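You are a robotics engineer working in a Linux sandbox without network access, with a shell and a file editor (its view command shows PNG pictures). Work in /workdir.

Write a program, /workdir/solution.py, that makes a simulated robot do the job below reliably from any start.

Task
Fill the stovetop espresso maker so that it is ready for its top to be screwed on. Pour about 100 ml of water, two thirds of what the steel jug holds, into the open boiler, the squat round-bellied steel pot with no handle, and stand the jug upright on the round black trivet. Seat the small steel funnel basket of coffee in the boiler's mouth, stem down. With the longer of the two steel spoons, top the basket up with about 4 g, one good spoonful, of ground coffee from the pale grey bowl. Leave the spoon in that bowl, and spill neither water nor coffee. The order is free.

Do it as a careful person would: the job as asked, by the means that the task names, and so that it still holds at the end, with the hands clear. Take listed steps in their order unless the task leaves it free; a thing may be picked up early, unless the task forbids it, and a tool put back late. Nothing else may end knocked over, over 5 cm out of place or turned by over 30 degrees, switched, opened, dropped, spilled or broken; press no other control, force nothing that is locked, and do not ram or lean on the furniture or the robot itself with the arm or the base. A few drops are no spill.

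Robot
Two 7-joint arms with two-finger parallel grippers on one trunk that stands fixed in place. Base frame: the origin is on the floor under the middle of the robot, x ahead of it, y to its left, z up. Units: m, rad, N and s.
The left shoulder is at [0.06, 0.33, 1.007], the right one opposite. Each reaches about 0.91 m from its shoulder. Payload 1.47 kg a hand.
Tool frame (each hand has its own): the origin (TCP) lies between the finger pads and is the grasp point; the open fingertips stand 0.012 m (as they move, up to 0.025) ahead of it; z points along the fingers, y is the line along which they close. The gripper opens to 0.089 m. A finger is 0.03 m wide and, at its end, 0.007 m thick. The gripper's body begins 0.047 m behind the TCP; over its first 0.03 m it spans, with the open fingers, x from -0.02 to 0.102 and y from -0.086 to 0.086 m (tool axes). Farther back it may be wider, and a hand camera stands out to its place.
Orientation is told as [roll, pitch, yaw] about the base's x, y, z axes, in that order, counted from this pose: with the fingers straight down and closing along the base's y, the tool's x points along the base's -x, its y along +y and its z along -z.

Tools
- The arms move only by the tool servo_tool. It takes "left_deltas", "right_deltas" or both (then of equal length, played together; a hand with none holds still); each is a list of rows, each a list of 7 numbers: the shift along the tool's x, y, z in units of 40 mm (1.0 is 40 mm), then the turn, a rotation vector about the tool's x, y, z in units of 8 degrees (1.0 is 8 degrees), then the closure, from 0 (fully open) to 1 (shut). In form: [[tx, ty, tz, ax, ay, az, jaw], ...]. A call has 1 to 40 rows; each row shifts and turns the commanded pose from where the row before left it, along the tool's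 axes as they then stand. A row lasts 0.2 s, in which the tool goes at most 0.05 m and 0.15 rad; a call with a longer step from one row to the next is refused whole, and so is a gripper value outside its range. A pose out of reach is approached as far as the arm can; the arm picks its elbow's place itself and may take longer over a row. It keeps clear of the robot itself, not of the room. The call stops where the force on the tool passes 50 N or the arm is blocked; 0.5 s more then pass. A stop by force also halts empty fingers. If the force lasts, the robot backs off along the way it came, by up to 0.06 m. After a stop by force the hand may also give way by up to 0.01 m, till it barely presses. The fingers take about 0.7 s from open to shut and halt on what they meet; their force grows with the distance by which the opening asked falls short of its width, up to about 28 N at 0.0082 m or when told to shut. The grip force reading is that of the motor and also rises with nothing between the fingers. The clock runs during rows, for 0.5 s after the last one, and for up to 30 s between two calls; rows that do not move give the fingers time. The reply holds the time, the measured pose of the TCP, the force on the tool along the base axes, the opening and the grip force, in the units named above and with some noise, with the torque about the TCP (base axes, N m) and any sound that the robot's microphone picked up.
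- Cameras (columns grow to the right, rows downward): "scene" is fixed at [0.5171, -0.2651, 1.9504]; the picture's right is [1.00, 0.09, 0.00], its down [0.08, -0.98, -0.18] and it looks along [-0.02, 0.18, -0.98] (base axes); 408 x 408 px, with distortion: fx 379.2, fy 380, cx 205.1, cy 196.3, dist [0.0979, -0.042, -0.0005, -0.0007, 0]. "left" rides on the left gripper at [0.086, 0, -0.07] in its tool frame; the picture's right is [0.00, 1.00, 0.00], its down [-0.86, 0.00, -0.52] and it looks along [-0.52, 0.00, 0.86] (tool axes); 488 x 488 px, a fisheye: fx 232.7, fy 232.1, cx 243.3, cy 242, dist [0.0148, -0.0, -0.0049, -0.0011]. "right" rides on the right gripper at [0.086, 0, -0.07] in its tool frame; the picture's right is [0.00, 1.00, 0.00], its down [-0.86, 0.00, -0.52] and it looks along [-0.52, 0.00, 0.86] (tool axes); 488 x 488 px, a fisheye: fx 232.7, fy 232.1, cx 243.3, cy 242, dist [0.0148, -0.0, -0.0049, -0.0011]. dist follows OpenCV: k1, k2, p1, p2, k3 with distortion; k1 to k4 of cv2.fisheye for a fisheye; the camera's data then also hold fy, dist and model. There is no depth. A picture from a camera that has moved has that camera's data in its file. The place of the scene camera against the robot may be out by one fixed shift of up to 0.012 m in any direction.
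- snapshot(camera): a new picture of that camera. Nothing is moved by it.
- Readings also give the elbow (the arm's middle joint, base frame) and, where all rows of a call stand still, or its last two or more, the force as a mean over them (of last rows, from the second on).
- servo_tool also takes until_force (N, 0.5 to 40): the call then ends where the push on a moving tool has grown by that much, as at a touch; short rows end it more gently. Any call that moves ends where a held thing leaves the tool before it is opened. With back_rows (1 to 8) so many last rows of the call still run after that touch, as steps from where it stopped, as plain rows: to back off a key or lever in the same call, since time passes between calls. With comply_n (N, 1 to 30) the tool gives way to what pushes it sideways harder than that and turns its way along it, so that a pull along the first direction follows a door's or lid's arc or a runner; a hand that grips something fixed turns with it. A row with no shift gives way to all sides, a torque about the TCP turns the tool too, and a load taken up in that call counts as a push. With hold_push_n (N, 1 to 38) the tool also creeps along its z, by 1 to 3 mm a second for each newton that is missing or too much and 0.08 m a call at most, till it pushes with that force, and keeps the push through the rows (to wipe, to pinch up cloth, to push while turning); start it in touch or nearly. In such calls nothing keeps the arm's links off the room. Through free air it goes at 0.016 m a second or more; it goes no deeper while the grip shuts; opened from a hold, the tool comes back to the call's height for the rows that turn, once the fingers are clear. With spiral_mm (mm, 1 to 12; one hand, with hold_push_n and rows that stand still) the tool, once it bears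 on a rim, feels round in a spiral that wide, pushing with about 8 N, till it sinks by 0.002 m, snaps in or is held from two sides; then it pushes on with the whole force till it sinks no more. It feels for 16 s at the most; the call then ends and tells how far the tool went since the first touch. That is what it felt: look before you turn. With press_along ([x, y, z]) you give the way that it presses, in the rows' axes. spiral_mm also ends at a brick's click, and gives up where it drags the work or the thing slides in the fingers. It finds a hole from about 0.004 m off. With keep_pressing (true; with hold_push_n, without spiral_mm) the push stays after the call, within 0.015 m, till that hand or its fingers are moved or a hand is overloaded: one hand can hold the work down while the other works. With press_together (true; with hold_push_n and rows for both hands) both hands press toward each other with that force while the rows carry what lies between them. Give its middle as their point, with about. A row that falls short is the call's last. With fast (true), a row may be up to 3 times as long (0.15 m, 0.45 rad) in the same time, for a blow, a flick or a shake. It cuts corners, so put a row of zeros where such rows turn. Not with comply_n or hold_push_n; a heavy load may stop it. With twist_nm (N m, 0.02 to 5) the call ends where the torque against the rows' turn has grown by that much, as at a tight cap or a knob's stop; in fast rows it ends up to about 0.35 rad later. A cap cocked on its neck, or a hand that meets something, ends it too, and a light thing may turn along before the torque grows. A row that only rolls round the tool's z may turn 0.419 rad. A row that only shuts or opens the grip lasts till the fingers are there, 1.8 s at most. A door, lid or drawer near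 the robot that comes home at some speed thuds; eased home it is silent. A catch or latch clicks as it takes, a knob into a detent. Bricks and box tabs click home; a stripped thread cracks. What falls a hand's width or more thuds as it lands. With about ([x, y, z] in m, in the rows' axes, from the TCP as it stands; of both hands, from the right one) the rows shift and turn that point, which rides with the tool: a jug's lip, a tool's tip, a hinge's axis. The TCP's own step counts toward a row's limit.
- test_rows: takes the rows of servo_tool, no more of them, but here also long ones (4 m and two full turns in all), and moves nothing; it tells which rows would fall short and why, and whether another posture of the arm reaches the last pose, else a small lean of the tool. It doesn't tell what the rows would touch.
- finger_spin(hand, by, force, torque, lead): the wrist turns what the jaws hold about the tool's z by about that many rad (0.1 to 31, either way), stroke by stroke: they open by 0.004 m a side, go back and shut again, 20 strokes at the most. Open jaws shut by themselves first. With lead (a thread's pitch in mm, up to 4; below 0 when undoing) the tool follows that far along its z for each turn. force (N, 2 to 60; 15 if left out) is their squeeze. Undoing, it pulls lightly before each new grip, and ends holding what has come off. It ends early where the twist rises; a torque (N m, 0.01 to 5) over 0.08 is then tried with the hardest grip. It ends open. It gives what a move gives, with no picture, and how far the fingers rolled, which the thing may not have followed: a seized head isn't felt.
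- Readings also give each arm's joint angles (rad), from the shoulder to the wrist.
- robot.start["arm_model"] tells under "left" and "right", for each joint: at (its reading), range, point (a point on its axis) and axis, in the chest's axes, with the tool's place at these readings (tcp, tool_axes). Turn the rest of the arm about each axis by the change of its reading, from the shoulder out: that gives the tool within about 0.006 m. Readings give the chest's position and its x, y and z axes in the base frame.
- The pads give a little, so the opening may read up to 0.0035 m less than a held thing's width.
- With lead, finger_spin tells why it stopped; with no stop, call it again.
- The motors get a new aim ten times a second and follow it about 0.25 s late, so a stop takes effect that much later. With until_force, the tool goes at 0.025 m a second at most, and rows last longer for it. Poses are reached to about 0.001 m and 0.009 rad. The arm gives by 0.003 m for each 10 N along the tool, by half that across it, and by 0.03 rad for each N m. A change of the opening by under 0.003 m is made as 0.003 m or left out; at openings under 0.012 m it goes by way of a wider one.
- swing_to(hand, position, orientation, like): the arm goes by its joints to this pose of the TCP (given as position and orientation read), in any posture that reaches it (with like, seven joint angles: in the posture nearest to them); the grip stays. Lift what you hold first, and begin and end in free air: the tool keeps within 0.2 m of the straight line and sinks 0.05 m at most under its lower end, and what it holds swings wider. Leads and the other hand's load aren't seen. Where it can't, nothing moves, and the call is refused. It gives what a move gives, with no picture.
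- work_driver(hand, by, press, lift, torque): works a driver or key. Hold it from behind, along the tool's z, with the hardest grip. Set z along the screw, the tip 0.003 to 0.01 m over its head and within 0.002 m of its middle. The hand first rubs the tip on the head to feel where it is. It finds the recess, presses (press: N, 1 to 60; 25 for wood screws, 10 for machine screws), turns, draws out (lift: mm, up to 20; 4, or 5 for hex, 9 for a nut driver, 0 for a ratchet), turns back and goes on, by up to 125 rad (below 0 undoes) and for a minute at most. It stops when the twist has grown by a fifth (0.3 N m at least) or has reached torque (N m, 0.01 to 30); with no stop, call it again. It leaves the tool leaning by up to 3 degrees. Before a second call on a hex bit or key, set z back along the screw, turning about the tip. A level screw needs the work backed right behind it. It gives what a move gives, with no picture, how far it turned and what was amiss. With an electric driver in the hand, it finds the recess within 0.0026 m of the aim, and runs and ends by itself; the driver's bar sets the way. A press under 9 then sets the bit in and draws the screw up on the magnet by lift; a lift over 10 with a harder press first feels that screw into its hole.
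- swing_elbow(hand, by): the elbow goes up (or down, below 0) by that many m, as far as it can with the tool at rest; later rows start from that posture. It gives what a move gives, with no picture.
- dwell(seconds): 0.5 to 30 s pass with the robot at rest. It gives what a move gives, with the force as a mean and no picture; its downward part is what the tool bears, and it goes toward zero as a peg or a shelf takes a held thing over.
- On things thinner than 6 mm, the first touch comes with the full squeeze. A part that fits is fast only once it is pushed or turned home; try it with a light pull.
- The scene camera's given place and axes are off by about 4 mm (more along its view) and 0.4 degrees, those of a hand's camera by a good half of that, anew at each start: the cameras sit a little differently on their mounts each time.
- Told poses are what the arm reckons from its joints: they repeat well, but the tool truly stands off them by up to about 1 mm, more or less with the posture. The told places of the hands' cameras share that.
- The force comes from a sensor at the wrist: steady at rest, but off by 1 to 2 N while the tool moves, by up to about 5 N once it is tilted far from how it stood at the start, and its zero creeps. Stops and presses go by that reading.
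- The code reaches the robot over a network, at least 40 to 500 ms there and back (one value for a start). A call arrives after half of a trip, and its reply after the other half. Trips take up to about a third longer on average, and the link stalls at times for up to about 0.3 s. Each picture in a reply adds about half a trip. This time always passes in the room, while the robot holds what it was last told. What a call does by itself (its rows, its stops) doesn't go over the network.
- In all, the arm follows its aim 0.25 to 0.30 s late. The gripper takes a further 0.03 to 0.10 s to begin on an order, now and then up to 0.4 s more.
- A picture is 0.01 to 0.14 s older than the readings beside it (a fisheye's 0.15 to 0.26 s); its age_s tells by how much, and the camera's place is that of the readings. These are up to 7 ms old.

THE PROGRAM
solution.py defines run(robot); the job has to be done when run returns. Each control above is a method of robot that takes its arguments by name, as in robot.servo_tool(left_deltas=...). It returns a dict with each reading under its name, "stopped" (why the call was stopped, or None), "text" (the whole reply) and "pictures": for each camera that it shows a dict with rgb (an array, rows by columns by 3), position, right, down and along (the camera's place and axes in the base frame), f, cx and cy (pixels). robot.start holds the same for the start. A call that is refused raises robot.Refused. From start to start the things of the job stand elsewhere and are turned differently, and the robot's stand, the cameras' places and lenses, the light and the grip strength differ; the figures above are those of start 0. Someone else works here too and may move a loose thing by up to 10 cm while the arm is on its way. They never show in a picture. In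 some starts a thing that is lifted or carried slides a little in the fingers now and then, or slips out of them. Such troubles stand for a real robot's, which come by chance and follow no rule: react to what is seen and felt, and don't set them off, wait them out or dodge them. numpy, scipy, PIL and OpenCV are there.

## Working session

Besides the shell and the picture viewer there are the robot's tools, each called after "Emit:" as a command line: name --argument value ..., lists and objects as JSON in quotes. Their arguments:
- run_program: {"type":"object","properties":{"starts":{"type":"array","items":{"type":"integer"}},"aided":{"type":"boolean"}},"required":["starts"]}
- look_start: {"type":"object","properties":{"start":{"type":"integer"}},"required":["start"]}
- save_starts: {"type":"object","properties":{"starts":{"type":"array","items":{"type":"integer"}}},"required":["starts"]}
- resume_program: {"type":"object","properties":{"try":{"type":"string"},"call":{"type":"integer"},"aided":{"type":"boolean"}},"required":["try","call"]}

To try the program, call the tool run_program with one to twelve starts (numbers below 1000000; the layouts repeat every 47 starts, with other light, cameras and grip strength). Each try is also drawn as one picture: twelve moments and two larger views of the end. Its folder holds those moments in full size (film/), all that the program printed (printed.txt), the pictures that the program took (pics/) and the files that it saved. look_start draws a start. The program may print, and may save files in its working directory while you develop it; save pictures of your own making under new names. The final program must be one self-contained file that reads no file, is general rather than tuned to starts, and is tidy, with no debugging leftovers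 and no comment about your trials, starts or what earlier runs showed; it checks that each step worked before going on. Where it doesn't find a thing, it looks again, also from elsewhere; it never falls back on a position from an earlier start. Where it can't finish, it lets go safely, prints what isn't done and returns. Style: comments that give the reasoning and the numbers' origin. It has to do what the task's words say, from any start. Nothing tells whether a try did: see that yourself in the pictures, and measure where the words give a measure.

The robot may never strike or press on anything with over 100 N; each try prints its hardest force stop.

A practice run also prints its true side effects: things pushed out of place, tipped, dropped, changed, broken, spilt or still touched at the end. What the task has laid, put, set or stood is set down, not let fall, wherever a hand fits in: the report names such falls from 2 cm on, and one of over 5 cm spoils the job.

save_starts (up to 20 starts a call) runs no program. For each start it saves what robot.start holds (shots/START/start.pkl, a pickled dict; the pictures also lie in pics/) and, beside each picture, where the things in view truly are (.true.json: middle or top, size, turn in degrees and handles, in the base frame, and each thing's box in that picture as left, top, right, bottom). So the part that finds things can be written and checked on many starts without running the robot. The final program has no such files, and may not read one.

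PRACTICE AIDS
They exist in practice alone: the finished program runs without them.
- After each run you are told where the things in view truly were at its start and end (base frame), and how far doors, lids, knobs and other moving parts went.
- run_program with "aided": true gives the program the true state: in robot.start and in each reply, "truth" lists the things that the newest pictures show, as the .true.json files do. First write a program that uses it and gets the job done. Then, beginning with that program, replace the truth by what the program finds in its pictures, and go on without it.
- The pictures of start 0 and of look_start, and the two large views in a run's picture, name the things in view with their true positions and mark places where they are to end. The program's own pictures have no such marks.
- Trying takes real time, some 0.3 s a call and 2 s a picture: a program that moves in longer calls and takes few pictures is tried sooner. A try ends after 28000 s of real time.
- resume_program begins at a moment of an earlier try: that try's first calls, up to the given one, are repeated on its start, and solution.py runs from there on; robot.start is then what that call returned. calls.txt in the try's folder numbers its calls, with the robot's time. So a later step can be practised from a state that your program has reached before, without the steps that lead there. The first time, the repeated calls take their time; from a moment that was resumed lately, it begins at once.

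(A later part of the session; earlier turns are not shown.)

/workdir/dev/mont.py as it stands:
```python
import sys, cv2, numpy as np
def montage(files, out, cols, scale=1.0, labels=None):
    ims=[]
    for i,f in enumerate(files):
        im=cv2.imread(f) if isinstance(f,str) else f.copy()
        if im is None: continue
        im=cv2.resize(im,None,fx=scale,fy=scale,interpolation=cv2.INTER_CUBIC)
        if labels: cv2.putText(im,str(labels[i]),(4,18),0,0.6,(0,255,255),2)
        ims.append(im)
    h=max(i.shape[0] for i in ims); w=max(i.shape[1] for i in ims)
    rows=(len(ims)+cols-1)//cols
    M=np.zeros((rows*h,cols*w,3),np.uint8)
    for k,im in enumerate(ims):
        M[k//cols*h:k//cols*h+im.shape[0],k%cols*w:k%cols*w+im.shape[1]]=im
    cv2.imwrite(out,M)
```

View /workdir/tmp/m2.png

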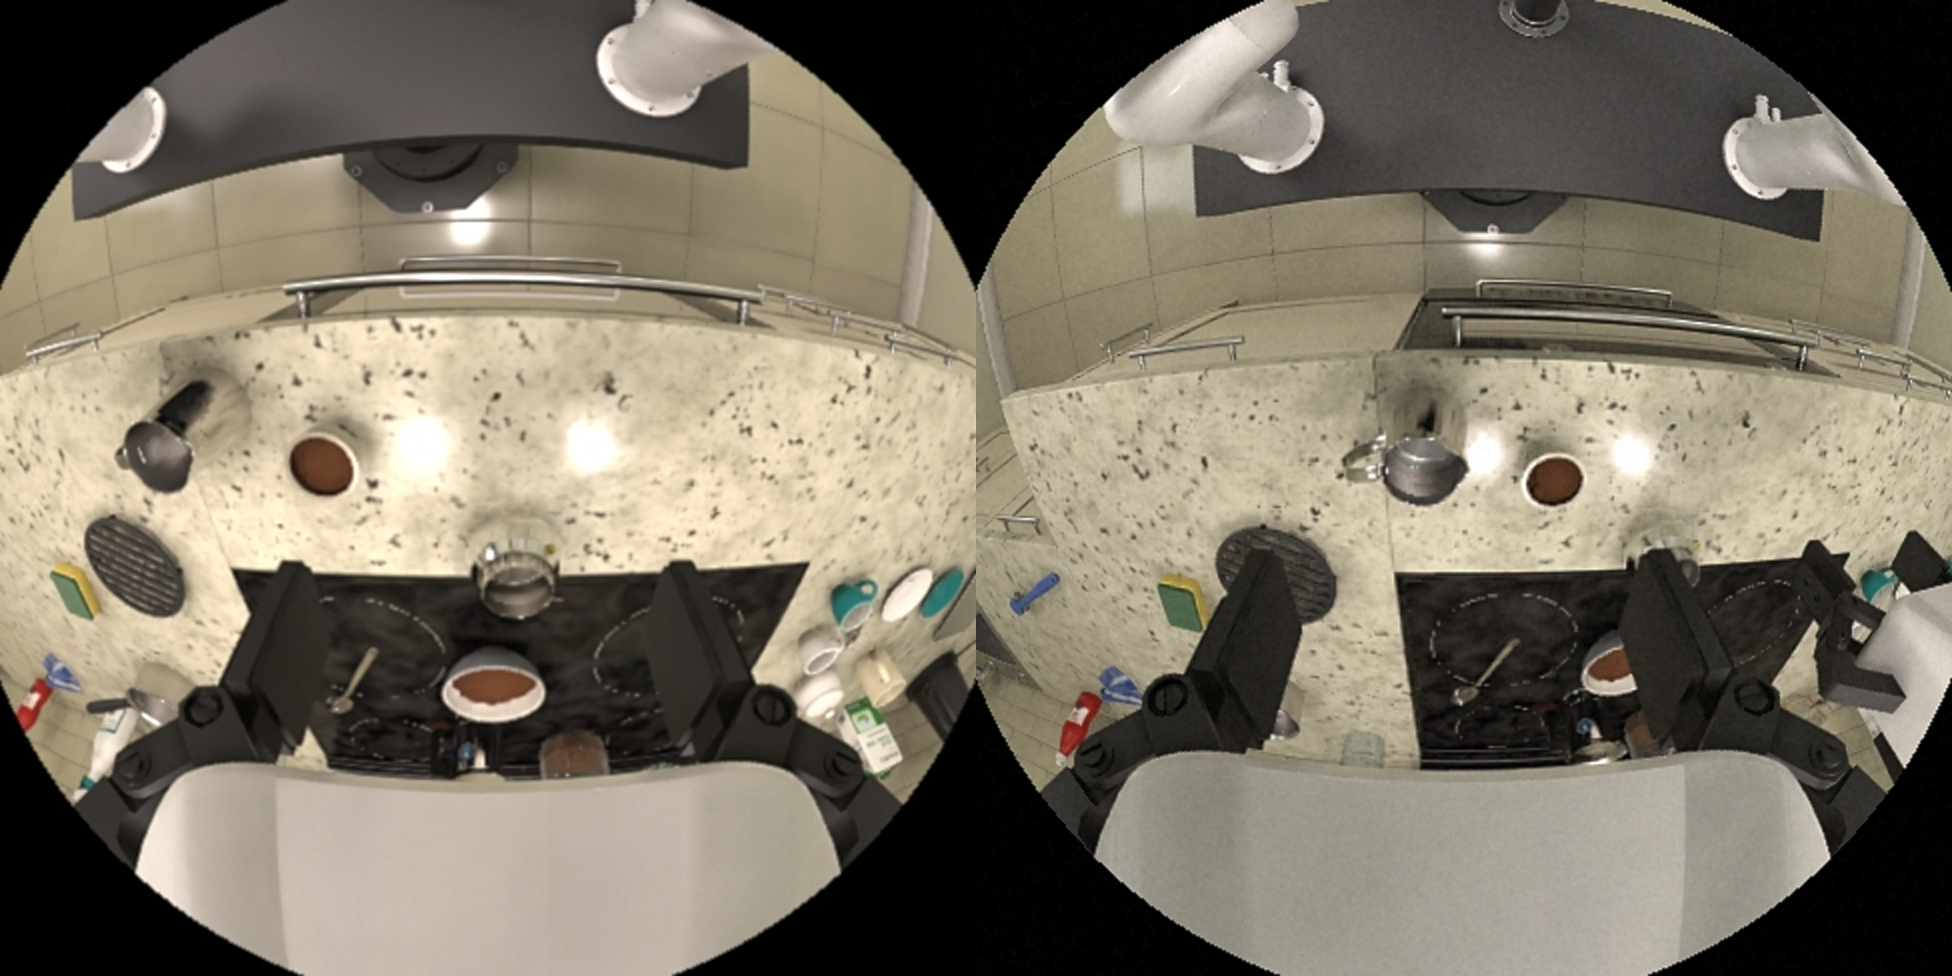

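```bash
cd /workdir; cat > dev/base.py <<'E'
import numpy as np, cv2, pickle, time
from scipy.spatial.transform import Rotation as Rot
R0=np.diag([-1.,1.,-1.])
def rpy2R(o): return Rot.from_euler('xyz',o).as_matrix()@R0
def R2rpy(R): return Rot.from_matrix(R@R0).as_euler('xyz')
def rot(axis,a): 
    axis=np.asarray(axis,float); return Rot.from_rotvec(axis/np.linalg.norm(axis)*a).as_matrix()
def down(yaw,pitch=0.): return rot([0,0,1],yaw)@rot([0,1,0],pitch)@R0
class B:
    def __init__(s,robot):
        s.r=robot; s.last=robot.start; s.jaw={'left':0.,'right':0.}; s.log=[]
    def pose(s,h): return np.array(s.last[h+'_position'],float),rpy2R(s.last[h+'_orientation'])
    def rows(s,h,way,step=0.04,turn=0.12,jaw=None):
        p,R=s.pose(h); out=[]
        if jaw is not None: s.jaw[h]=jaw
        for (q,Q) in way:
            q=np.array(q,float)
            rv=Rot.from_matrix(R.T@Q).as_rotvec()
            n=int(max(1,np.ceil(np.linalg.norm(q-p)/step),np.ceil(np.linalg.norm(rv)/turn)))
            d=(q-p)/n; dR=Rot.from_rotvec(rv/n).as_matrix()
            for i in range(n):
                out.append(list(R.T@d/0.04)+list(rv/n/np.radians(8))+[s.jaw[h]])
                R=R@dR
            p=q
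        return [[float(v) for v in r] for r in out]
    def go(s,h,way,step=0.04,turn=0.12,jaw=None,**kw):
        rows=s.rows(h,way,step,turn,jaw)
        for i in range(0,len(rows),40):
            s.last=s.r.servo_tool(**{h+'_deltas':rows[i:i+40]},**kw)
            if s.last['stopped']: print('STOPPED',s.last['stopped']); break
        p,R=s.pose(h)
        print(h,'t',s.last['time'],'at',p,'err',np.round(p-way[-1][0],4),'rerr',np.round(Rot.from_matrix(R.T@way[-1][1]).magnitude(),3),'F',s.last[h+'_contact_force'],'M',s.last[h+'_moment'],'gap',s.last[h+'_finger_gap'],s.last[h+'_finger_force'],'q',s.last[h+'_joint angles'])
        return s.last
    def snap(s,c,tag=''):
        r=s.r.snapshot(camera=c); s.log.append((tag,c,r)); return r
    def save(s):
        pickle.dump(s.log,open('log.pkl','wb'))
def truth(rep,name):
    for t in rep['truth']:
        if t['name']==name: return t
E
cat > dev/e1.py <<'E'
def run(robot):
    b=B(robot)
    print(robot.start.keys()); print(robot.start['truth'])
    st=robot.start
    T={t['name']:t for t in st['truth']}
    jug=np.array(T['steel milk jug']['centre']); boi=np.array(T['espresso maker boiler']['centre']); bas=np.array(T['coffee funnel basket']['centre']); sp=np.array(T['spoon']['centre']); bowl=np.array(T['cereal bowl']['centre']); tr=np.array(T['trivet']['top'])
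    r=b.go('left',[([0.35,0.4,1.25],down(0))])
    print(r['text']); print(r.keys()); print(r['pictures'].keys())
    r=b.go('right',[(jug+[0.0,0,0.14],down(0))]); 
    r=b.snap('right','jug'); print(r['text']); print(r.keys())
    b.go('right',[(jug+[0.06,0,0.11],down(0))]); b.snap('right','jug')
    b.go('right',[(jug+[0.06,0,0.2],down(0)),(jug+[-0.09,0,0.06],down(0,-0.6))]); b.snap('right','jug')
    b.go('right',[(jug+[-0.06,0,0.2],down(0)),(bas+[0.04,0,0.13],down(0))]); b.snap('right','bas')
    b.go('right',[(bas+[-0.08,0,0.05],down(0,-0.5))]); b.snap('right','bas')
    b.go('right',[(bas+[0.04,0,0.15],down(0)),(sp+[0,0,0.08],down(0))]); b.snap('right','sp')
    b.go('right',[(tr+[0,0,0.2],down(0))]); b.snap('right','tr')
    b.go('left',[(boi+[0.05,0,0.08],down(0))]); b.snap('left','boi')
    b.go('left',[(boi+[-0.1,0,0.06],down(0,-0.5))]); b.snap('left','boi')
    b.go('left',[(boi+[-0.1,0,0.15],down(0,-0.5)),(bowl+[0.05,0,0.08],down(0))]); b.snap('left','bowl')
    b.go('left',[(bowl+[-0.07,0,0.08],down(0,-0.3))]); b.snap('left','bowl')
    b.snap('scene')
    b.save()
E
cat dev/base.py dev/e1.py > solution.py
```

```text
(no output)
```

Emit:
run_program --starts '[0]' --aided true

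```text
start 0: the program ran to its end; ended at 34 s after 24 calls; force stops 0; side effects: none; picture: runs/003_start0/film.png
truly, at the start (base frame, m): steel milk jug middle [0.426, -0.146, 0.965], turned -81.0 degrees; espresso maker boiler middle [0.597, 0.173, 0.945], turned -92.0 degrees; trivet top [0.647, -0.35, 0.928], turned -114.0 degrees; coffee funnel basket middle [0.461, 0.003, 0.941], turned -103.0 degrees; moka pot top [0.598, 0.173, 0.915], turned -92.0 degrees; spoon middle [0.853, -0.054, 0.921], turned -31.0 degrees; cereal bowl middle [0.792, 0.152, 0.942], turned 68.0 degrees; oven temperature dial middle [0.375, 0.03, 0.802], turned to 0.0 degrees (shut 0.0, open 260.0)
truly, at the end (base frame, m): steel milk jug middle [0.426, -0.146, 0.965], turned -81.0 degrees; espresso maker boiler middle [0.597, 0.173, 0.945], turned -92.0 degrees; trivet top [0.647, -0.35, 0.928], turned -114.0 degrees; coffee funnel basket middle [0.461, 0.003, 0.941], turned -103.0 degrees; moka pot top [0.598, 0.173, 0.915], turned -92.0 degrees; spoon middle [0.853, -0.054, 0.921], turned -31.0 degrees; cereal bowl middle [0.792, 0.152, 0.942], turned 68.0 degrees; trivet middle [0.647, -0.35, 0.919], turned -114.0 degrees; espresso maker lid middle [0.96, 0.122, 1.029], turned to -0.0 degrees (shut 0.0, open 108.0); espresso maker top middle [0.96, 0.121, 0.972], turned -90.0 degrees; sponge middle [0.71, -0.53, 0.926]; swing-top jar clasp middle [1.081, 0.231, 1.005], turned to 33.0 degrees (shut 0.0, open 75.0); swing-top coffee jar middle [1.059, 0.297, 0.977], turned -71.0 degrees; milk pan middle [0.96, -0.52, 0.959], turned -80.0 degrees; swing-top jar lid middle [1.023, 0.404, 1.019], turned to 192.0 degrees (shut 0.0, open 192.0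)
truly, parts that move: oven temperature dial turns from 0 (shut) to 260 (open) degrees: 0 at the start, 0 to 0 on the way, 0 at the end; oven mode dial turns from 0 (shut) to 270 (open) degrees: 0 at the start, 0 to 0 on the way, 0 at the end; espresso maker lid turns from 0 (shut) to 108 (open) degrees: -0 at the start, -0 to -0 on the way, -0 at the end; cloth cupboard drawer slides from 0 (shut) to 475 (open) mm: 0 at the start, 0 to 0 on the way, 0 at the end; swing-top jar clasp turns from 0 (shut) to 75 (open) degrees: 33 at the start, 33 to 33 on the way, 33 at the end; swing-top jar lid turns from 0 (shut) to 192 (open) degrees: 192 at the start, 192 to 192 on the way, 192 at the end
p', 'left_finger_force', 'left_joint angles', 'left_elbow', 'right_position', 'right_orientation', 'right_contact_force', 'right_moment', 'right_finger_gap', 'right_finger_force', 'right_joint angles', 'right_elbow', "left joints allow a turn about the tool's z of", 'chest position', 'chest axes', 'truth', 'pictures'])
dict_keys([])
right t 4.7 at [ 0.4261 -0.1461  1.105 ] err [ 0.0001 -0.0001  0.    ] rerr 0.003 F [-0.3, -0.3, 0.5] M [0.05, -0.04, 0.01] gap 0.0887 0.1 q [0.513, -0.223, -0.04, 1.88, -0.009, 1.487, -2.667]
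taken
dict_keys(['stopped', 'text', 'taken', 'truth', 'pictures'])
right t 6.7 at [ 0.4861 -0.1445  1.075 ] err [0.0001 0.0015 0.    ] rerr 0.002 F [-0.1, 0.1, -0.1] M [-0.01, -0.02, 0.0] gap 0.0887 0.0 q [0.487, -0.049, -0.075, 1.787, -0.005, 1.403, -2.728]
right t 9.2 at [ 0.3359 -0.1459  1.0247] err [-0.0001  0.0001 -0.0003] rerr 0.005 F [-0.7, -0.9, 0.1] M [0.11, -0.06, 0.07] gap 0.0887 0.1 q [0.536, -0.915, 0.239, 2.772, -0.271, 0.822, -2.272]
right t 12.5 at [0.5011 0.0027 1.0701] err [ 0.0001 -0.0003 -0.0009] rerr 0.003 F [0.1, -0.2, -0.3] M [0.03, 0.01, 0.0] gap 0.0887 0.1 q [0.623, 0.267, 0.026, 1.41, -0.005, 1.466, -2.492]
right t 15.1 at [0.3817 0.0018 0.9918] err [ 0.0007 -0.0012  0.0008] rerr 0.003 F [-0.3, -0.7, 0.0] M [0.09, -0.04, 0.05] gap 0.0887 0.0 q [0.73, -0.241, 0.204, 2.339, -0.496, 0.792, -1.897]
right t 18.5 at [ 0.6345 -0.0185  1.0571] err [-0.2185  0.0355  0.0561] rerr 0.004 F [0.0, 0.1, -0.2] M [-0.02, 0.02, 0.01] gap 0.0887 0.1 q [0.492, 0.958, 0.026, 0.326, -0.024, 1.854, -2.639]
right t 21.4 at [ 0.6473 -0.3511  1.1282] err [ 0.0003 -0.0011  0.0002] rerr 0.003 F [-0.2, -0.4, -0.1] M [0.06, -0.03, 0.0] gap 0.0887 0.1 q [-0.3, 0.55, 0.497, 0.867, -0.257, 1.775, -3.061]
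left t 25.2 at [0.6476 0.1755 1.0271] err [0.0006 0.0025 0.0021] rerr 0.002 F [0.3, 0.2, 0.2] M [-0.04, 0.05, -0.01] gap 0.0887 0.1 q [0.675, 0.553, -0.634, 1.211, 0.319, 1.475, -3.058]
left t 27.8 at [0.4978 0.1727 1.0033] err [ 0.0008 -0.0003 -0.0017] rerr 0.004 F [0.4, 0.3, 0.1] M [-0.05, 0.06, -0.03] gap 0.0887 0.0 q [0.939, -0.374, -0.503, 2.421, -0.634, 0.668, -2.288]
left t 31.5 at [0.7387 0.1588 1.0424] err [-0.1033  0.0068  0.0204] rerr 0.145 F [0.2, 0.4, -0.2] M [-0.06, 0.03, -0.01] gap 0.0887 0.1 q [0.346, 1.011, -0.482, 0.346, 0.391, 1.676, -2.962]
left t 33.8 at [0.7225 0.1518 1.0218] err [ 0.0005 -0.0002 -0.0002] rerr 0.002 F [0.5, 0.4, 0.2] M [-0.07, 0.07, -0.03] gap 0.0887 0.0 q [0.599, 0.559, -0.452, 1.267, 0.183, 1.07, -2.964]
```

```bash
cd /workdir; ls -R runs/003_start0 | head -70; head -c 6000 runs/003_start0/printed.txt | tail -c 3500; cat runs/003_start0/calls.txt | cut -c1-200
```

```text
runs/003_start0:
calls.txt
film
film.png
log.pkl
pics
printed.txt
solution.py

runs/003_start0/film:
00_0s.png
01_7s.png
02_7s.png
03_13s.png
04_18s.png
05_18s.png
06_25s.png
07_25s.png
08_32s.png
09_34s.png
10_34s.png
11_34s.png

runs/003_start0/pics:
000_left.json
000_left.png
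000_right.json
000_right.png
000_scene.json
000_scene.png
003_right.json
003_right.png
006_right.json
006_right.png
008_right.json
008_right.png
011_right.json
011_right.png
013_right.json
013_right.png
016_right.json
016_right.png
018_right.json
018_right.png
021_left.json
021_left.png
023_left.json
023_left.png
026_left.json
026_left.png
028_left.json
028_left.png
029_scene.json
029_scene.png
02, 0.01, -0.01] gap 0.0887 0.0 q [0.705, -0.52, -0.527, 1.576, -0.279, 2.012, -3.026]
time: 2.9
left_position: [0.3499, 0.3994, 1.2501]
left_orientation: [0.0, 0.002, -0.001]
left_contact_force: [0.1, 0.1, 0.3]
left_moment: [-0.02, 0.01, -0.01]
left_finger_gap: 0.0887
left_finger_force: 0.0
left_joint angles: [0.705, -0.52, -0.527, 1.576, -0.279, 2.012, -3.026]
left_elbow: [-0.0041, 0.4191, 1.2838]
right_position: [0.3067, -0.0925, 1.2981]
right_orientation: [-0.002, 0.0, 0.0]
right_contact_force: [0.0, 0.0, 0.1]
right_moment: [0.0, 0.01, 0.0]
right_finger_gap: 0.0887
right_finger_force: 0.1
right_joint angles: [0.607, -0.143, 0.131, 1.182, 0.021, 2.103, -2.396]
right_elbow: [0.064, -0.3192, 1.304]
left joints allow a turn about the tool's z of: [0.873, -6.283]
chest position: [0.0, -0.0, 1.0071]
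chest axes: [[1.0, 0.0, 0.0], [0.0, 1.0, 0.0], [0.0, 0.0, 1.0]]
dict_keys(['stopped', 'text', 'time', 'left_position', 'left_orientation', 'left_contact_force', 'left_moment', 'left_finger_gap', 'left_finger_force', 'left_joint angles', 'left_elbow', 'right_position', 'right_orientation', 'right_contact_force', 'right_moment', 'right_finger_gap', 'right_finger_force', 'right_joint angles', 'right_elbow', "left joints allow a turn about the tool's z of", 'chest position', 'chest axes', 'truth', 'pictures'])
dict_keys([])
right t 4.7 at [ 0.4261 -0.1461  1.105 ] err [ 0.0001 -0.0001  0.    ] rerr 0.003 F [-0.3, -0.3, 0.5] M [0.05, -0.04, 0.01] gap 0.0887 0.1 q [0.513, -0.223, -0.04, 1.88, -0.009, 1.487, -2.667]
taken
dict_keys(['stopped', 'text', 'taken', 'truth', 'pictures'])
right t 6.7 at [ 0.4861 -0.1445  1.075 ] err [0.0001 0.0015 0.    ] rerr 0.002 F [-0.1, 0.1, -0.1] M [-0.01, -0.02, 0.0] gap 0.0887 0.0 q [0.487, -0.049, -0.075, 1.787, -0.005, 1.403, -2.728]
right t 9.2 at [ 0.3359 -0.1459  1.0247] err [-0.0001  0.0001 -0.0003] rerr 0.005 F [-0.7, -0.9, 0.1] M [0.11, -0.06, 0.07] gap 0.0887 0.1 q [0.536, -0.915, 0.239, 2.772, -0.271, 0.822, -2.272]
right t 12.5 at [0.5011 0.0027 1.0701] err [ 0.0001 -0.0003 -0.0009] rerr 0.003 F [0.1, -0.2, -0.3] M [0.03, 0.01, 0.0] gap 0.0887 0.1 q [0.623, 0.267, 0.026, 1.41, -0.005, 1.466, -2.492]
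right t 15.1 at [0.3817 0.0018 0.9918] err [ 0.0007 -0.0012  0.0008] rerr 0.003 F [-0.3, -0.7, 0.0] M [0.09, -0.04, 0.05] gap 0.0887 0.0 q [0.73, -0.241, 0.204, 2.339, -0.496, 0.792, -1.897]
right t 18.5 at [ 0.6345 -0.0185  1.0571] err [-0.2185  0.0355  0.0561] rerr 0.004 F [0.0, 0.1, -0.2] M [-0.02, 0.02, 0.01] gap 0.0887 0.1 q [0.492, 0.958, 0.026, 0.326, -0.024, 1.854, -2.639]
right t 21.4 at [ 0.6473 -0.3511  1.1282] err [ 0.0003 -0.0011  0.0002] rerr 0.003 F [-0.2, -0.4, -0.1] M [0.06, -0.03, 0.0] gap 0.0887 0.1 q [-0.3, 0.55, 0.497, 0.867, -0.257, 1.775, -3.061]
left t 25.2 at [0.6476 0.1755 1.0271] err [0.0006 0.0025 0.0021] rerr 0.002 F [0.3, 0.2, 0.2] M [-0.04, 0.05, -0.01] gap 0.0887 0.1 q [0.675, 0.553, -0.634, 1.211, 0.319, 1.475, -3.058]
left t 27.8 at [0.4978 0.1727 1.0033] err [ 0.0008 -0.0003 -0.0017] rerr 0.004 F [0.4, 0.3, 0.1] M [-0.05, 0.06, -0.03] gap 0.0887 0.0 q [0.939, -0.374, -0.503, 2.421, -0.634, 0.668, -2.288]
left t 31.5 at [0.7387 0.1588 1.0424] err [-0.1033  0.0068  0.0204] rerr 0.145 F [0.2, 0.4, -0.2] M [-0.06, 0.03, -0.01] gap 0.0887 0.1 q [0.346, 1.011, -0.482, 0.346, 0.391, 1.676, -2.962]
left t 33.8 at [0.7225 0.1518 1.0218] err [ 0.0005 -0.0002 -0.0002] rerr 0.002 F [0.5, 0.4, 0.2] M [-0.07, 0.07, -0.03] gap 0.0887 0.0 q [0.599, 0.559, -0.452, 1.267, 0.183, 1.07, -2.964]
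1 2.9 s servo_tool
2 4.7 s servo_tool
3 4.8 s snapshot
4 6.7 s servo_tool
5 6.7 s snapshot
6 9.2 s servo_tool
7 9.3 s snapshot
8 12.5 s servo_tool
9 12.6 s snapshot
10 15.1 s servo_tool
11 15.2 s snapshot
12 18.5 s servo_tool
13 18.6 s snapshot
14 21.4 s servo_tool
15 21.5 s snapshot
16 25.2 s servo_tool
17 25.3 s snapshot
18 27.8 s servo_tool
19 27.8 s snapshot
20 31.5 s servo_tool
21 31.6 s snapshot
22 33.8 s servo_tool
23 33.9 s snapshot
24 34.0 s snapshot
```

View /workdir/runs/003_start0/film.png

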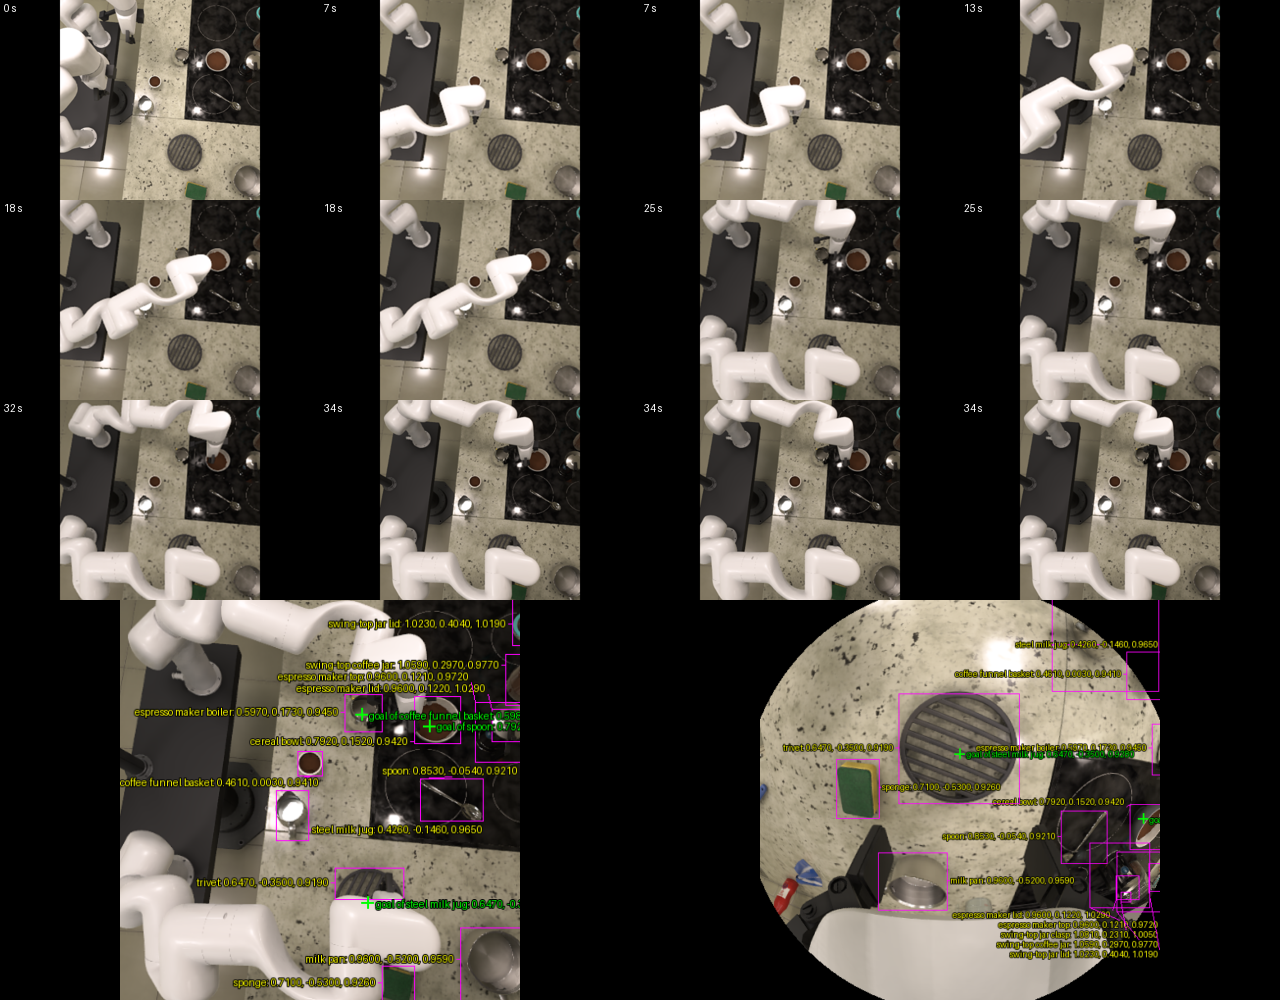

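```bash
cd /workdir; python3 -c "
import sys; sys.path.insert(0,'dev')
from mont import *
import glob
f=sorted(glob.glob('runs/003_start0/pics/0*.png'))[3:]
ims=[cv2.imread(x)[60:400,74:414] for x in f]
montage([ims[i] for i in [0,1,2,3,4,7]],'tmp/m1.png',3,1.9)
montage([ims[i] for i in [8,9,10]],'tmp/m2.png',3,1.9)
"
```

```text
(no output)
```

View /workdir/tmp/m1.png

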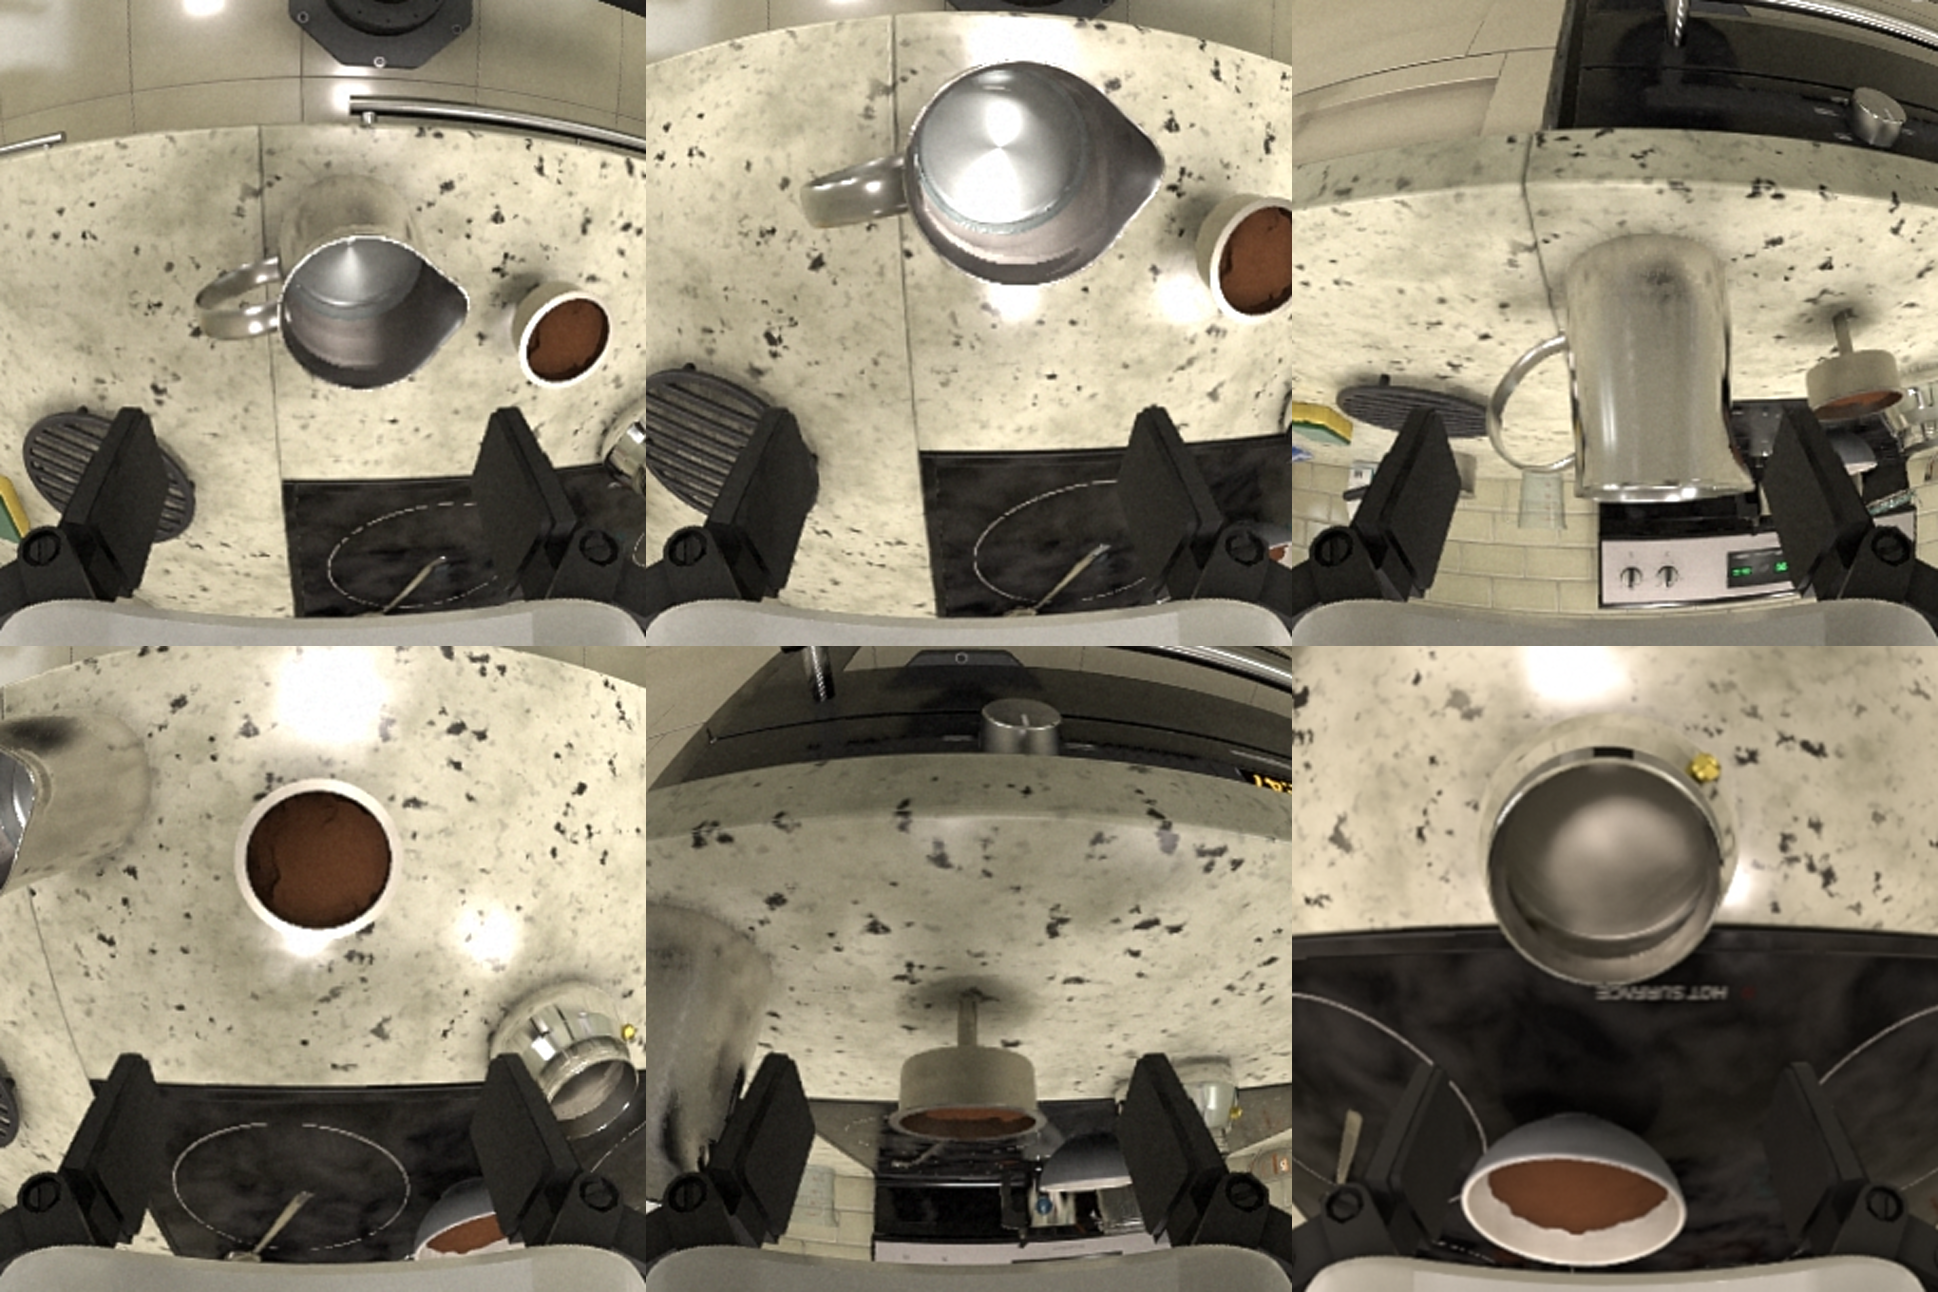

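View /workdir/tmp/m2.png

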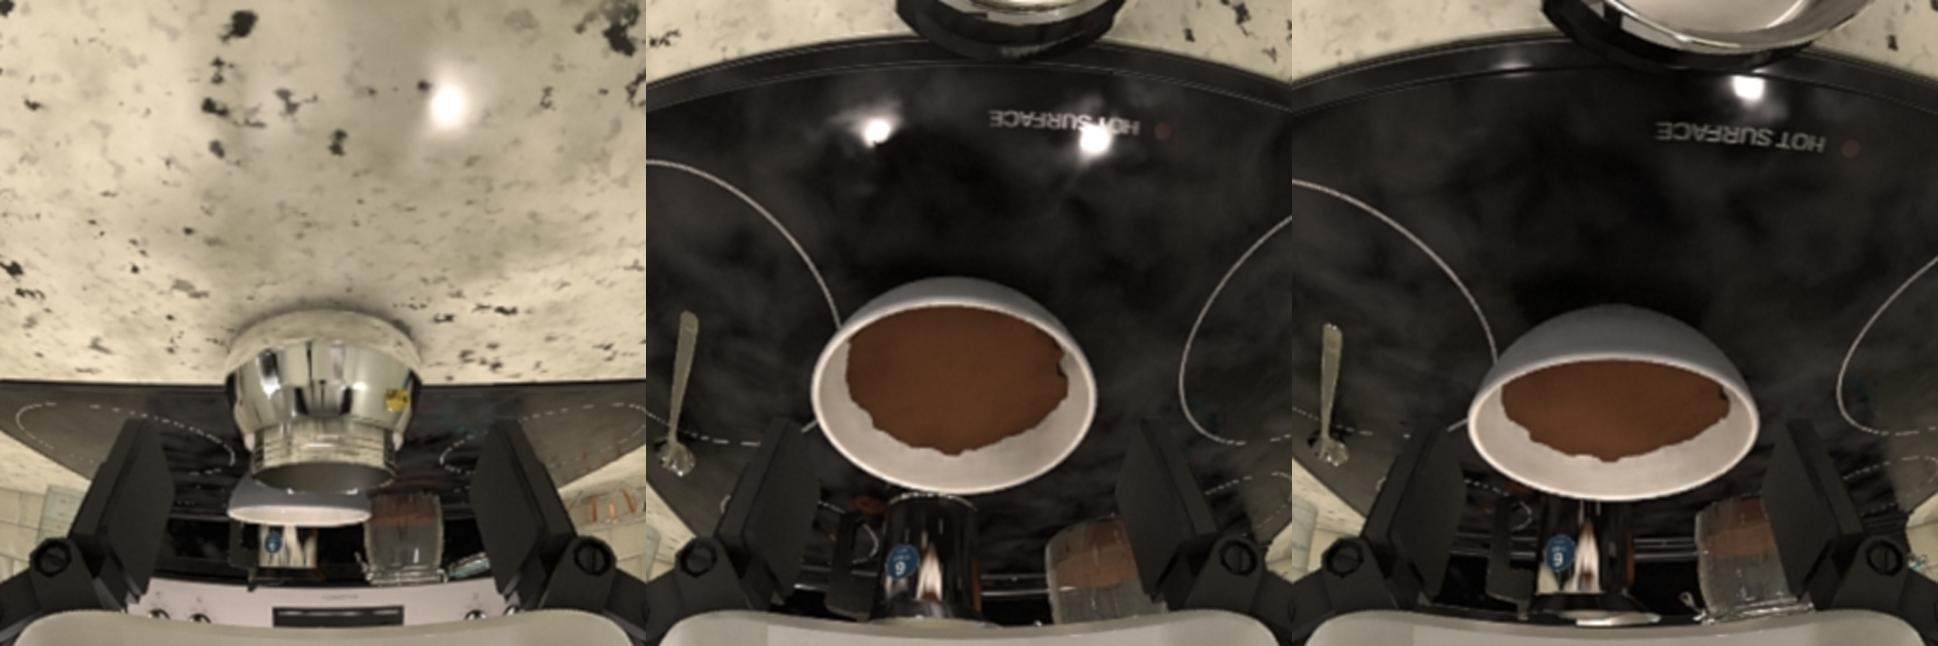

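```bash
cd /workdir; cat > dev/cam.py <<'E'
import numpy as np, cv2, pickle, json
class Cam:
    def __init__(s,p):
        s.rgb=p.get('rgb'); s.pos=np.array(p['position'],float)
        A=np.array([p['right'],p['down'],p['along']],float); u,_,v=np.linalg.svd(A); s.A=u@v
        s.f=np.array([p['f'],p.get('fy',p['f'])]); s.c=np.array([p['cx'],p['cy']]); s.k=np.array(p.get('dist',[0]*5),float); s.fish=p.get('model')=='fisheye'
    def project(s,P):
        q=(np.asarray(P,float)-s.pos)@s.A.T; x,y,z=q[...,0],q[...,1],q[...,2]; k=s.k
        if s.fish:
            r=np.hypot(x,y)+1e-12; t=np.arctan2(r,z); t2=t*t
            g=t*(1+t2*(k[0]+t2*(k[1]+t2*(k[2]+t2*k[3]))))/r; u,v=x*g,y*g
        else:
            x=x/z;y=y/z;r2=x*x+y*y;g=1+r2*(k[0]+r2*(k[1]+r2*k[4]))
            u=x*g+2*k[2]*x*y+k[3]*(r2+2*x*x); v=y*g+k[2]*(r2+2*y*y)+2*k[3]*x*y
        return np.stack([u,v],-1)*s.f+s.c
    def ray(s,uv):
        m=(np.asarray(uv,float)-s.c)/s.f; k=s.k
        if s.fish:
            d=np.linalg.norm(m,axis=-1,keepdims=True)+1e-12; t=d.copy()
            for i in range(12):
                t2=t*t; t=d/(1+t2*(k[0]+t2*(k[1]+t2*(k[2]+t2*k[3]))))
            q=np.concatenate([m/d*np.sin(t),np.cos(t)],-1)
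        else:
            n=cv2.undistortPoints(m.reshape(-1,1,2),np.eye(3),k).reshape(m.shape)
            q=np.concatenate([n,np.ones_like(n[...,:1])],-1); q/=np.linalg.norm(q,axis=-1,keepdims=True)
        return q@s.A
    def hit(s,uv,z):
        d=s.ray(uv); return s.pos+d*((z-s.pos[2])/d[...,2])[...,None]
    def plane(s,o,ex,ey,nx,ny,res):
        i,j=np.meshgrid(np.arange(nx),np.arange(ny))
        P=np.asarray(o)+(i[...,None]-nx/2)*res*np.asarray(ex)+(j[...,None]-ny/2)*res*np.asarray(ey)
        uv=s.project(P).astype(np.float32)
        return cv2.remap(s.rgb,uv[...,0],uv[...,1],cv2.INTER_CUBIC)
def load(run):
    return [(t,c,Cam(r['pictures'][c]),r) for t,c,r in pickle.load(open(f'runs/{run}/log.pkl','rb')) if 'pictures' in r and c in r['pictures']]
def grid(im,res,step=0.01):
    im=im.copy(); ny,nx=im.shape[:2]; n=step/res
    for k in range(-40,41):
        x=int(round(nx/2+k*n)); y=int(round(ny/2+k*n)); col=(255,0,0) if k%5==0 else (0,160,255)
        if 0<=x<nx: im[::4,x]=col
        if 0<=y<ny: im[y,::4]=col
    return im
def bgr(i): return np.ascontiguousarray(i[...,::-1])
E
cat > dev/v1.py <<'E'
import sys; sys.path.insert(0,'dev')
from cam import *; from mont import *
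L=load('003_start0')
res=0.00025
ims=[]
a=np.radians(-81); h=np.array([np.cos(a),np.sin(a),0]); n=np.array([-np.sin(a),np.cos(a),0])
ims.append(grid(L[0][2].plane([0.426,-0.146,1.02],h,-n,640,560,res),res))
ims.append(grid(L[1][2].plane([0.426,-0.146,1.02],h,-n,640,560,res),res))
ims.append(grid(L[2][2].plane([0.426,-0.146,0.96],h,[0,0,-1],640,560,res),res))
ims.append(grid(L[3][2].plane([0.461,0.003,0.973],[1,0,0],[0,-1,0],640,560,res),res))
ims.append(grid(L[4][2].plane([0.461,0.003,0.96],[0,-1,0],[0,0,-1],640,560,res),res))
ims.append(grid(L[7][2].plane([0.597,0.173,0.978],[1,0,0],[0,-1,0],640,560,res),res))
montage([bgr(i) for i in ims],'tmp/m1.png',3)
for l in L: print(l[0],l[2].pos)
E
python3 dev/v1.py
```

```text
jug [ 0.34   -0.146   1.1757]
jug [ 0.3999 -0.1443  1.1454]
jug [ 0.2249 -0.1467  1.0338]
bas [0.415  0.0025 1.1413]
bas [0.2722 0.0016 1.0127]
sp [ 0.548  -0.0185  1.1273]
tr [ 0.5614 -0.3506  1.1988]
boi [0.5617 0.1751 1.0979]
boi [0.3882 0.1723 1.0239]
bowl [0.643  0.1583 1.0999]
bowl [0.6192 0.1514 1.0639]
 [ 0.5171 -0.2651  1.9504]
```

View /workdir/tmp/m1.png

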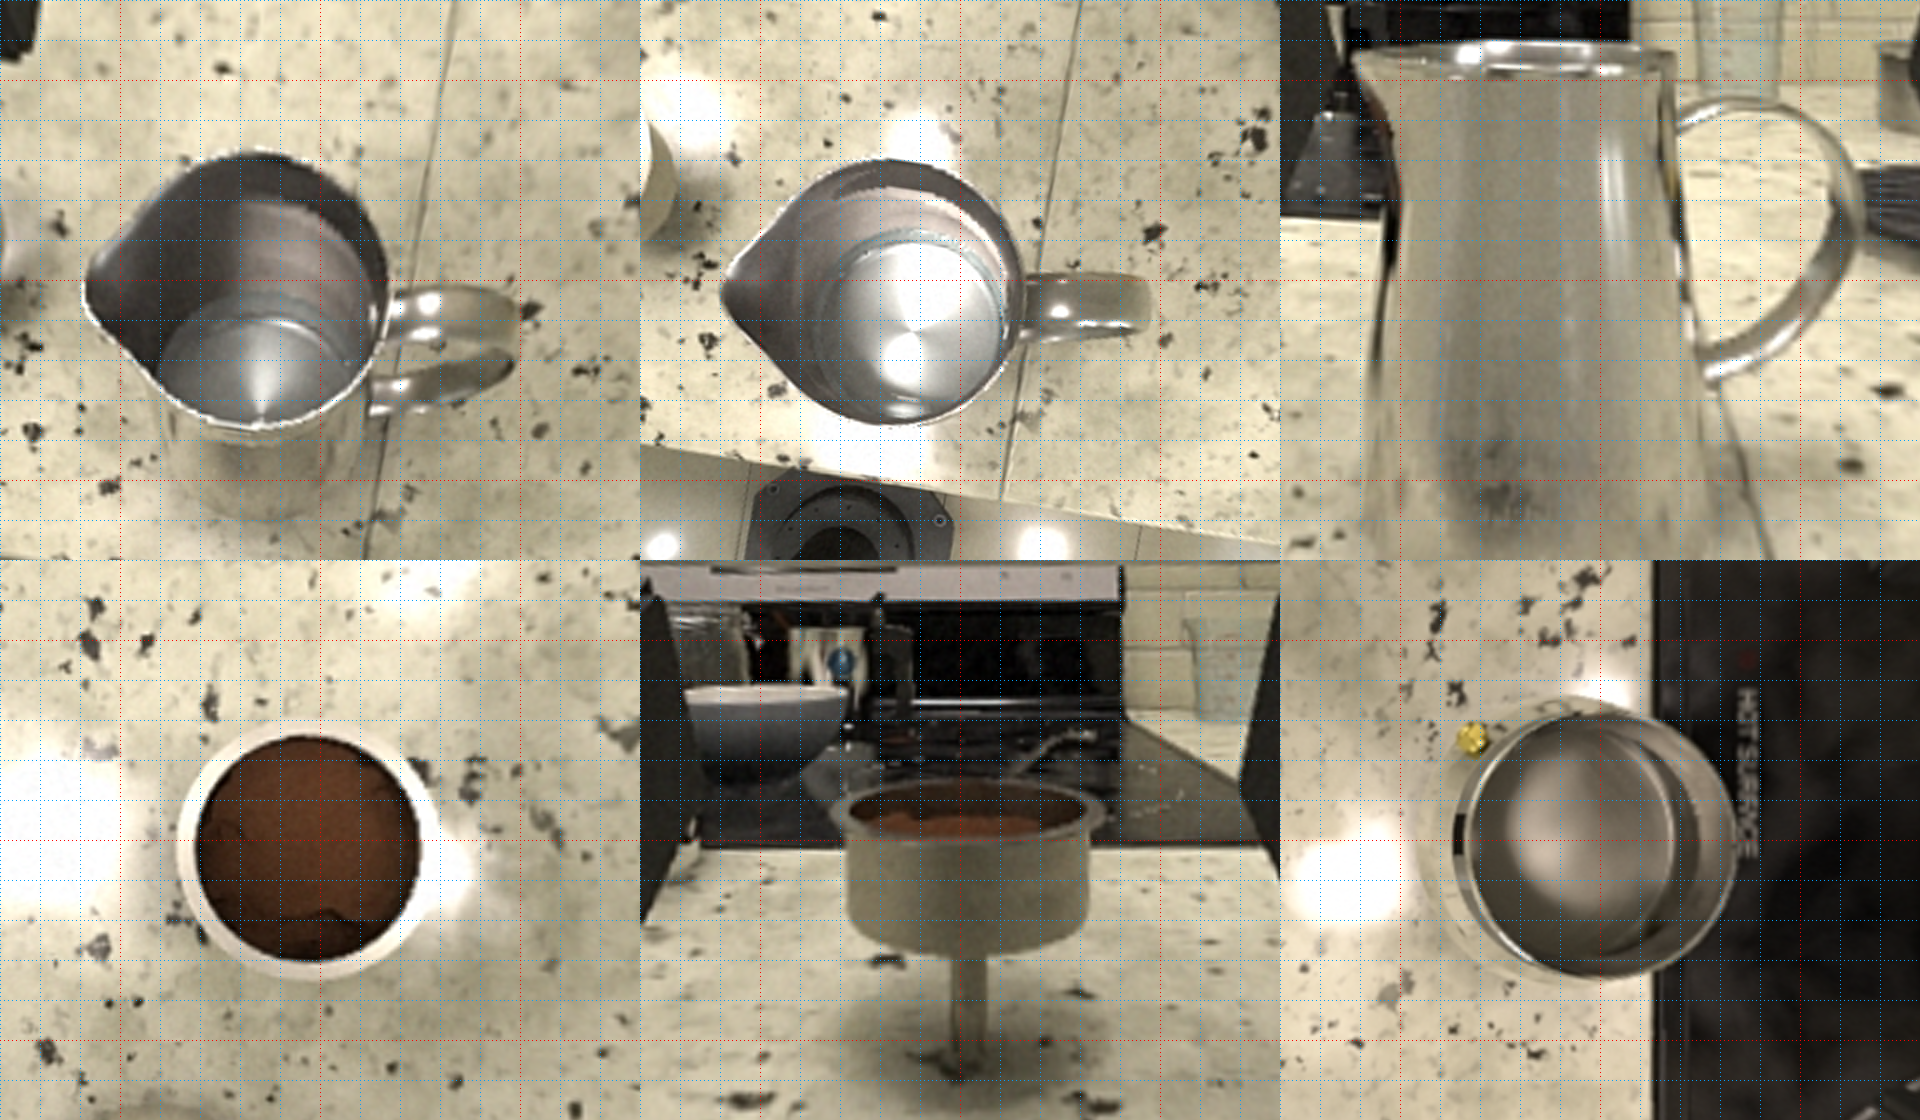

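```bash
cd /workdir; cat > dev/e2.py <<'E'
def run(robot):
    b=B(robot); st=robot.start
    T={t['name']:t for t in st['truth']}
    jug=np.array(T['steel milk jug']['centre']); boi=np.array(T['espresso maker boiler']['centre']); sp=np.array(T['spoon']['centre']); bowl=np.array(T['cereal bowl']['centre'])
    jy=np.radians(T['steel milk jug']['yaw']); sy=np.radians(T['spoon']['yaw'])
    def weigh(h,n=8,s=0.5):
        o=[]
        for i in range(n):
            r=robot.dwell(seconds=s); b.last=r; o.append(r[h+'_contact_force']+r[h+'_moment'])
        o=np.array(o); print('W t',r['time'],'s',s,'fz',o[:,2],'mean',o.mean(0).round(3),'sd',o.std(0).round(3)); return r
    b.go('right',[([0.35,-0.35,1.25],down(0))])
    b.go('left',[([0.45,0.1,1.15],down(0)),(sp+[0.0,0,0.08],down(0))]); b.snap('left','sp')
    b.go('left',[(sp+[0.04,0,0.04],down(0,0.0))]); b.snap('left','sp')
    b.go('left',[(sp+[0.0,0.0,0.1],down(-1.3,-0.3)),(sp+[0.0,0.02,0.03],down(-1.6,-0.5))]); b.snap('left','sp')
    b.go('left',[(sp+[0.0,0.0,0.15],down(-1.3,-0.3)),(bowl+[0.05,0,0.10],down(0,0))]); b.snap('left','bowl')
    b.go('left',[([0.45,0.3,1.2],down(0))])
    h=np.array([np.cos(jy),np.sin(jy),0]); ax=jug-0.017*h
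    yaw=jy+np.pi  # camera over the handle
    yaw=(yaw+np.pi)%(2*np.pi)-np.pi
    print('yaw',yaw)
    if yaw>2.0: yaw-=2*np.pi
    top=np.array([ax[0],ax[1],1.016])
    b.go('right',[(top+[0,0,0.1],down(yaw/2)),(top+[0,0,0.06],down(yaw))]); b.snap('right','jug')
    r=weigh('right'); print(r['text']); weigh('right',4,3.0)
    b.go('right',[(top+[0,0,-0.015],down(yaw))],step=0.02); b.snap('right','jug')
    weigh('right')
    b.go('right',[(top+[0,0,-0.015],down(yaw))],jaw=1.0); b.snap('right','jug')
    b.go('right',[(top+[0,0,0.005],down(yaw))],step=0.01); b.snap('right','jug')
    weigh('right'); weigh('right',4,3.0)
    n=np.cross([0,0,1],-h)
    for a in (20,40,50):
        r=b.go('right',[(top+[0,0,0.04],rot(n,np.radians(a))@down(yaw))],step=0.01,turn=0.05); s=b.snap('right','jug'); print(truth(s,'steel milk jug'))
    weigh('right')
    b.go('right',[(top+[0,0,0.02],down(yaw)),(top+[0,0,0.005],down(yaw))],step=0.01,turn=0.05); s=b.snap('right','jug'); print(truth(s,'steel milk jug'))
    weigh('right')
    b.go('right',[(top+[0,0,-0.015],down(yaw))],step=0.005)
    b.go('right',[(top+[0,0,-0.015],down(yaw))],jaw=0.0)
    weigh('right')
    b.go('right',[(top+[0,0,0.06],down(yaw))])
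    weigh('right');weigh('right',4,10.)
    b.save()
E
cat dev/base.py dev/e2.py > solution.py
```

```text
(no output)
```

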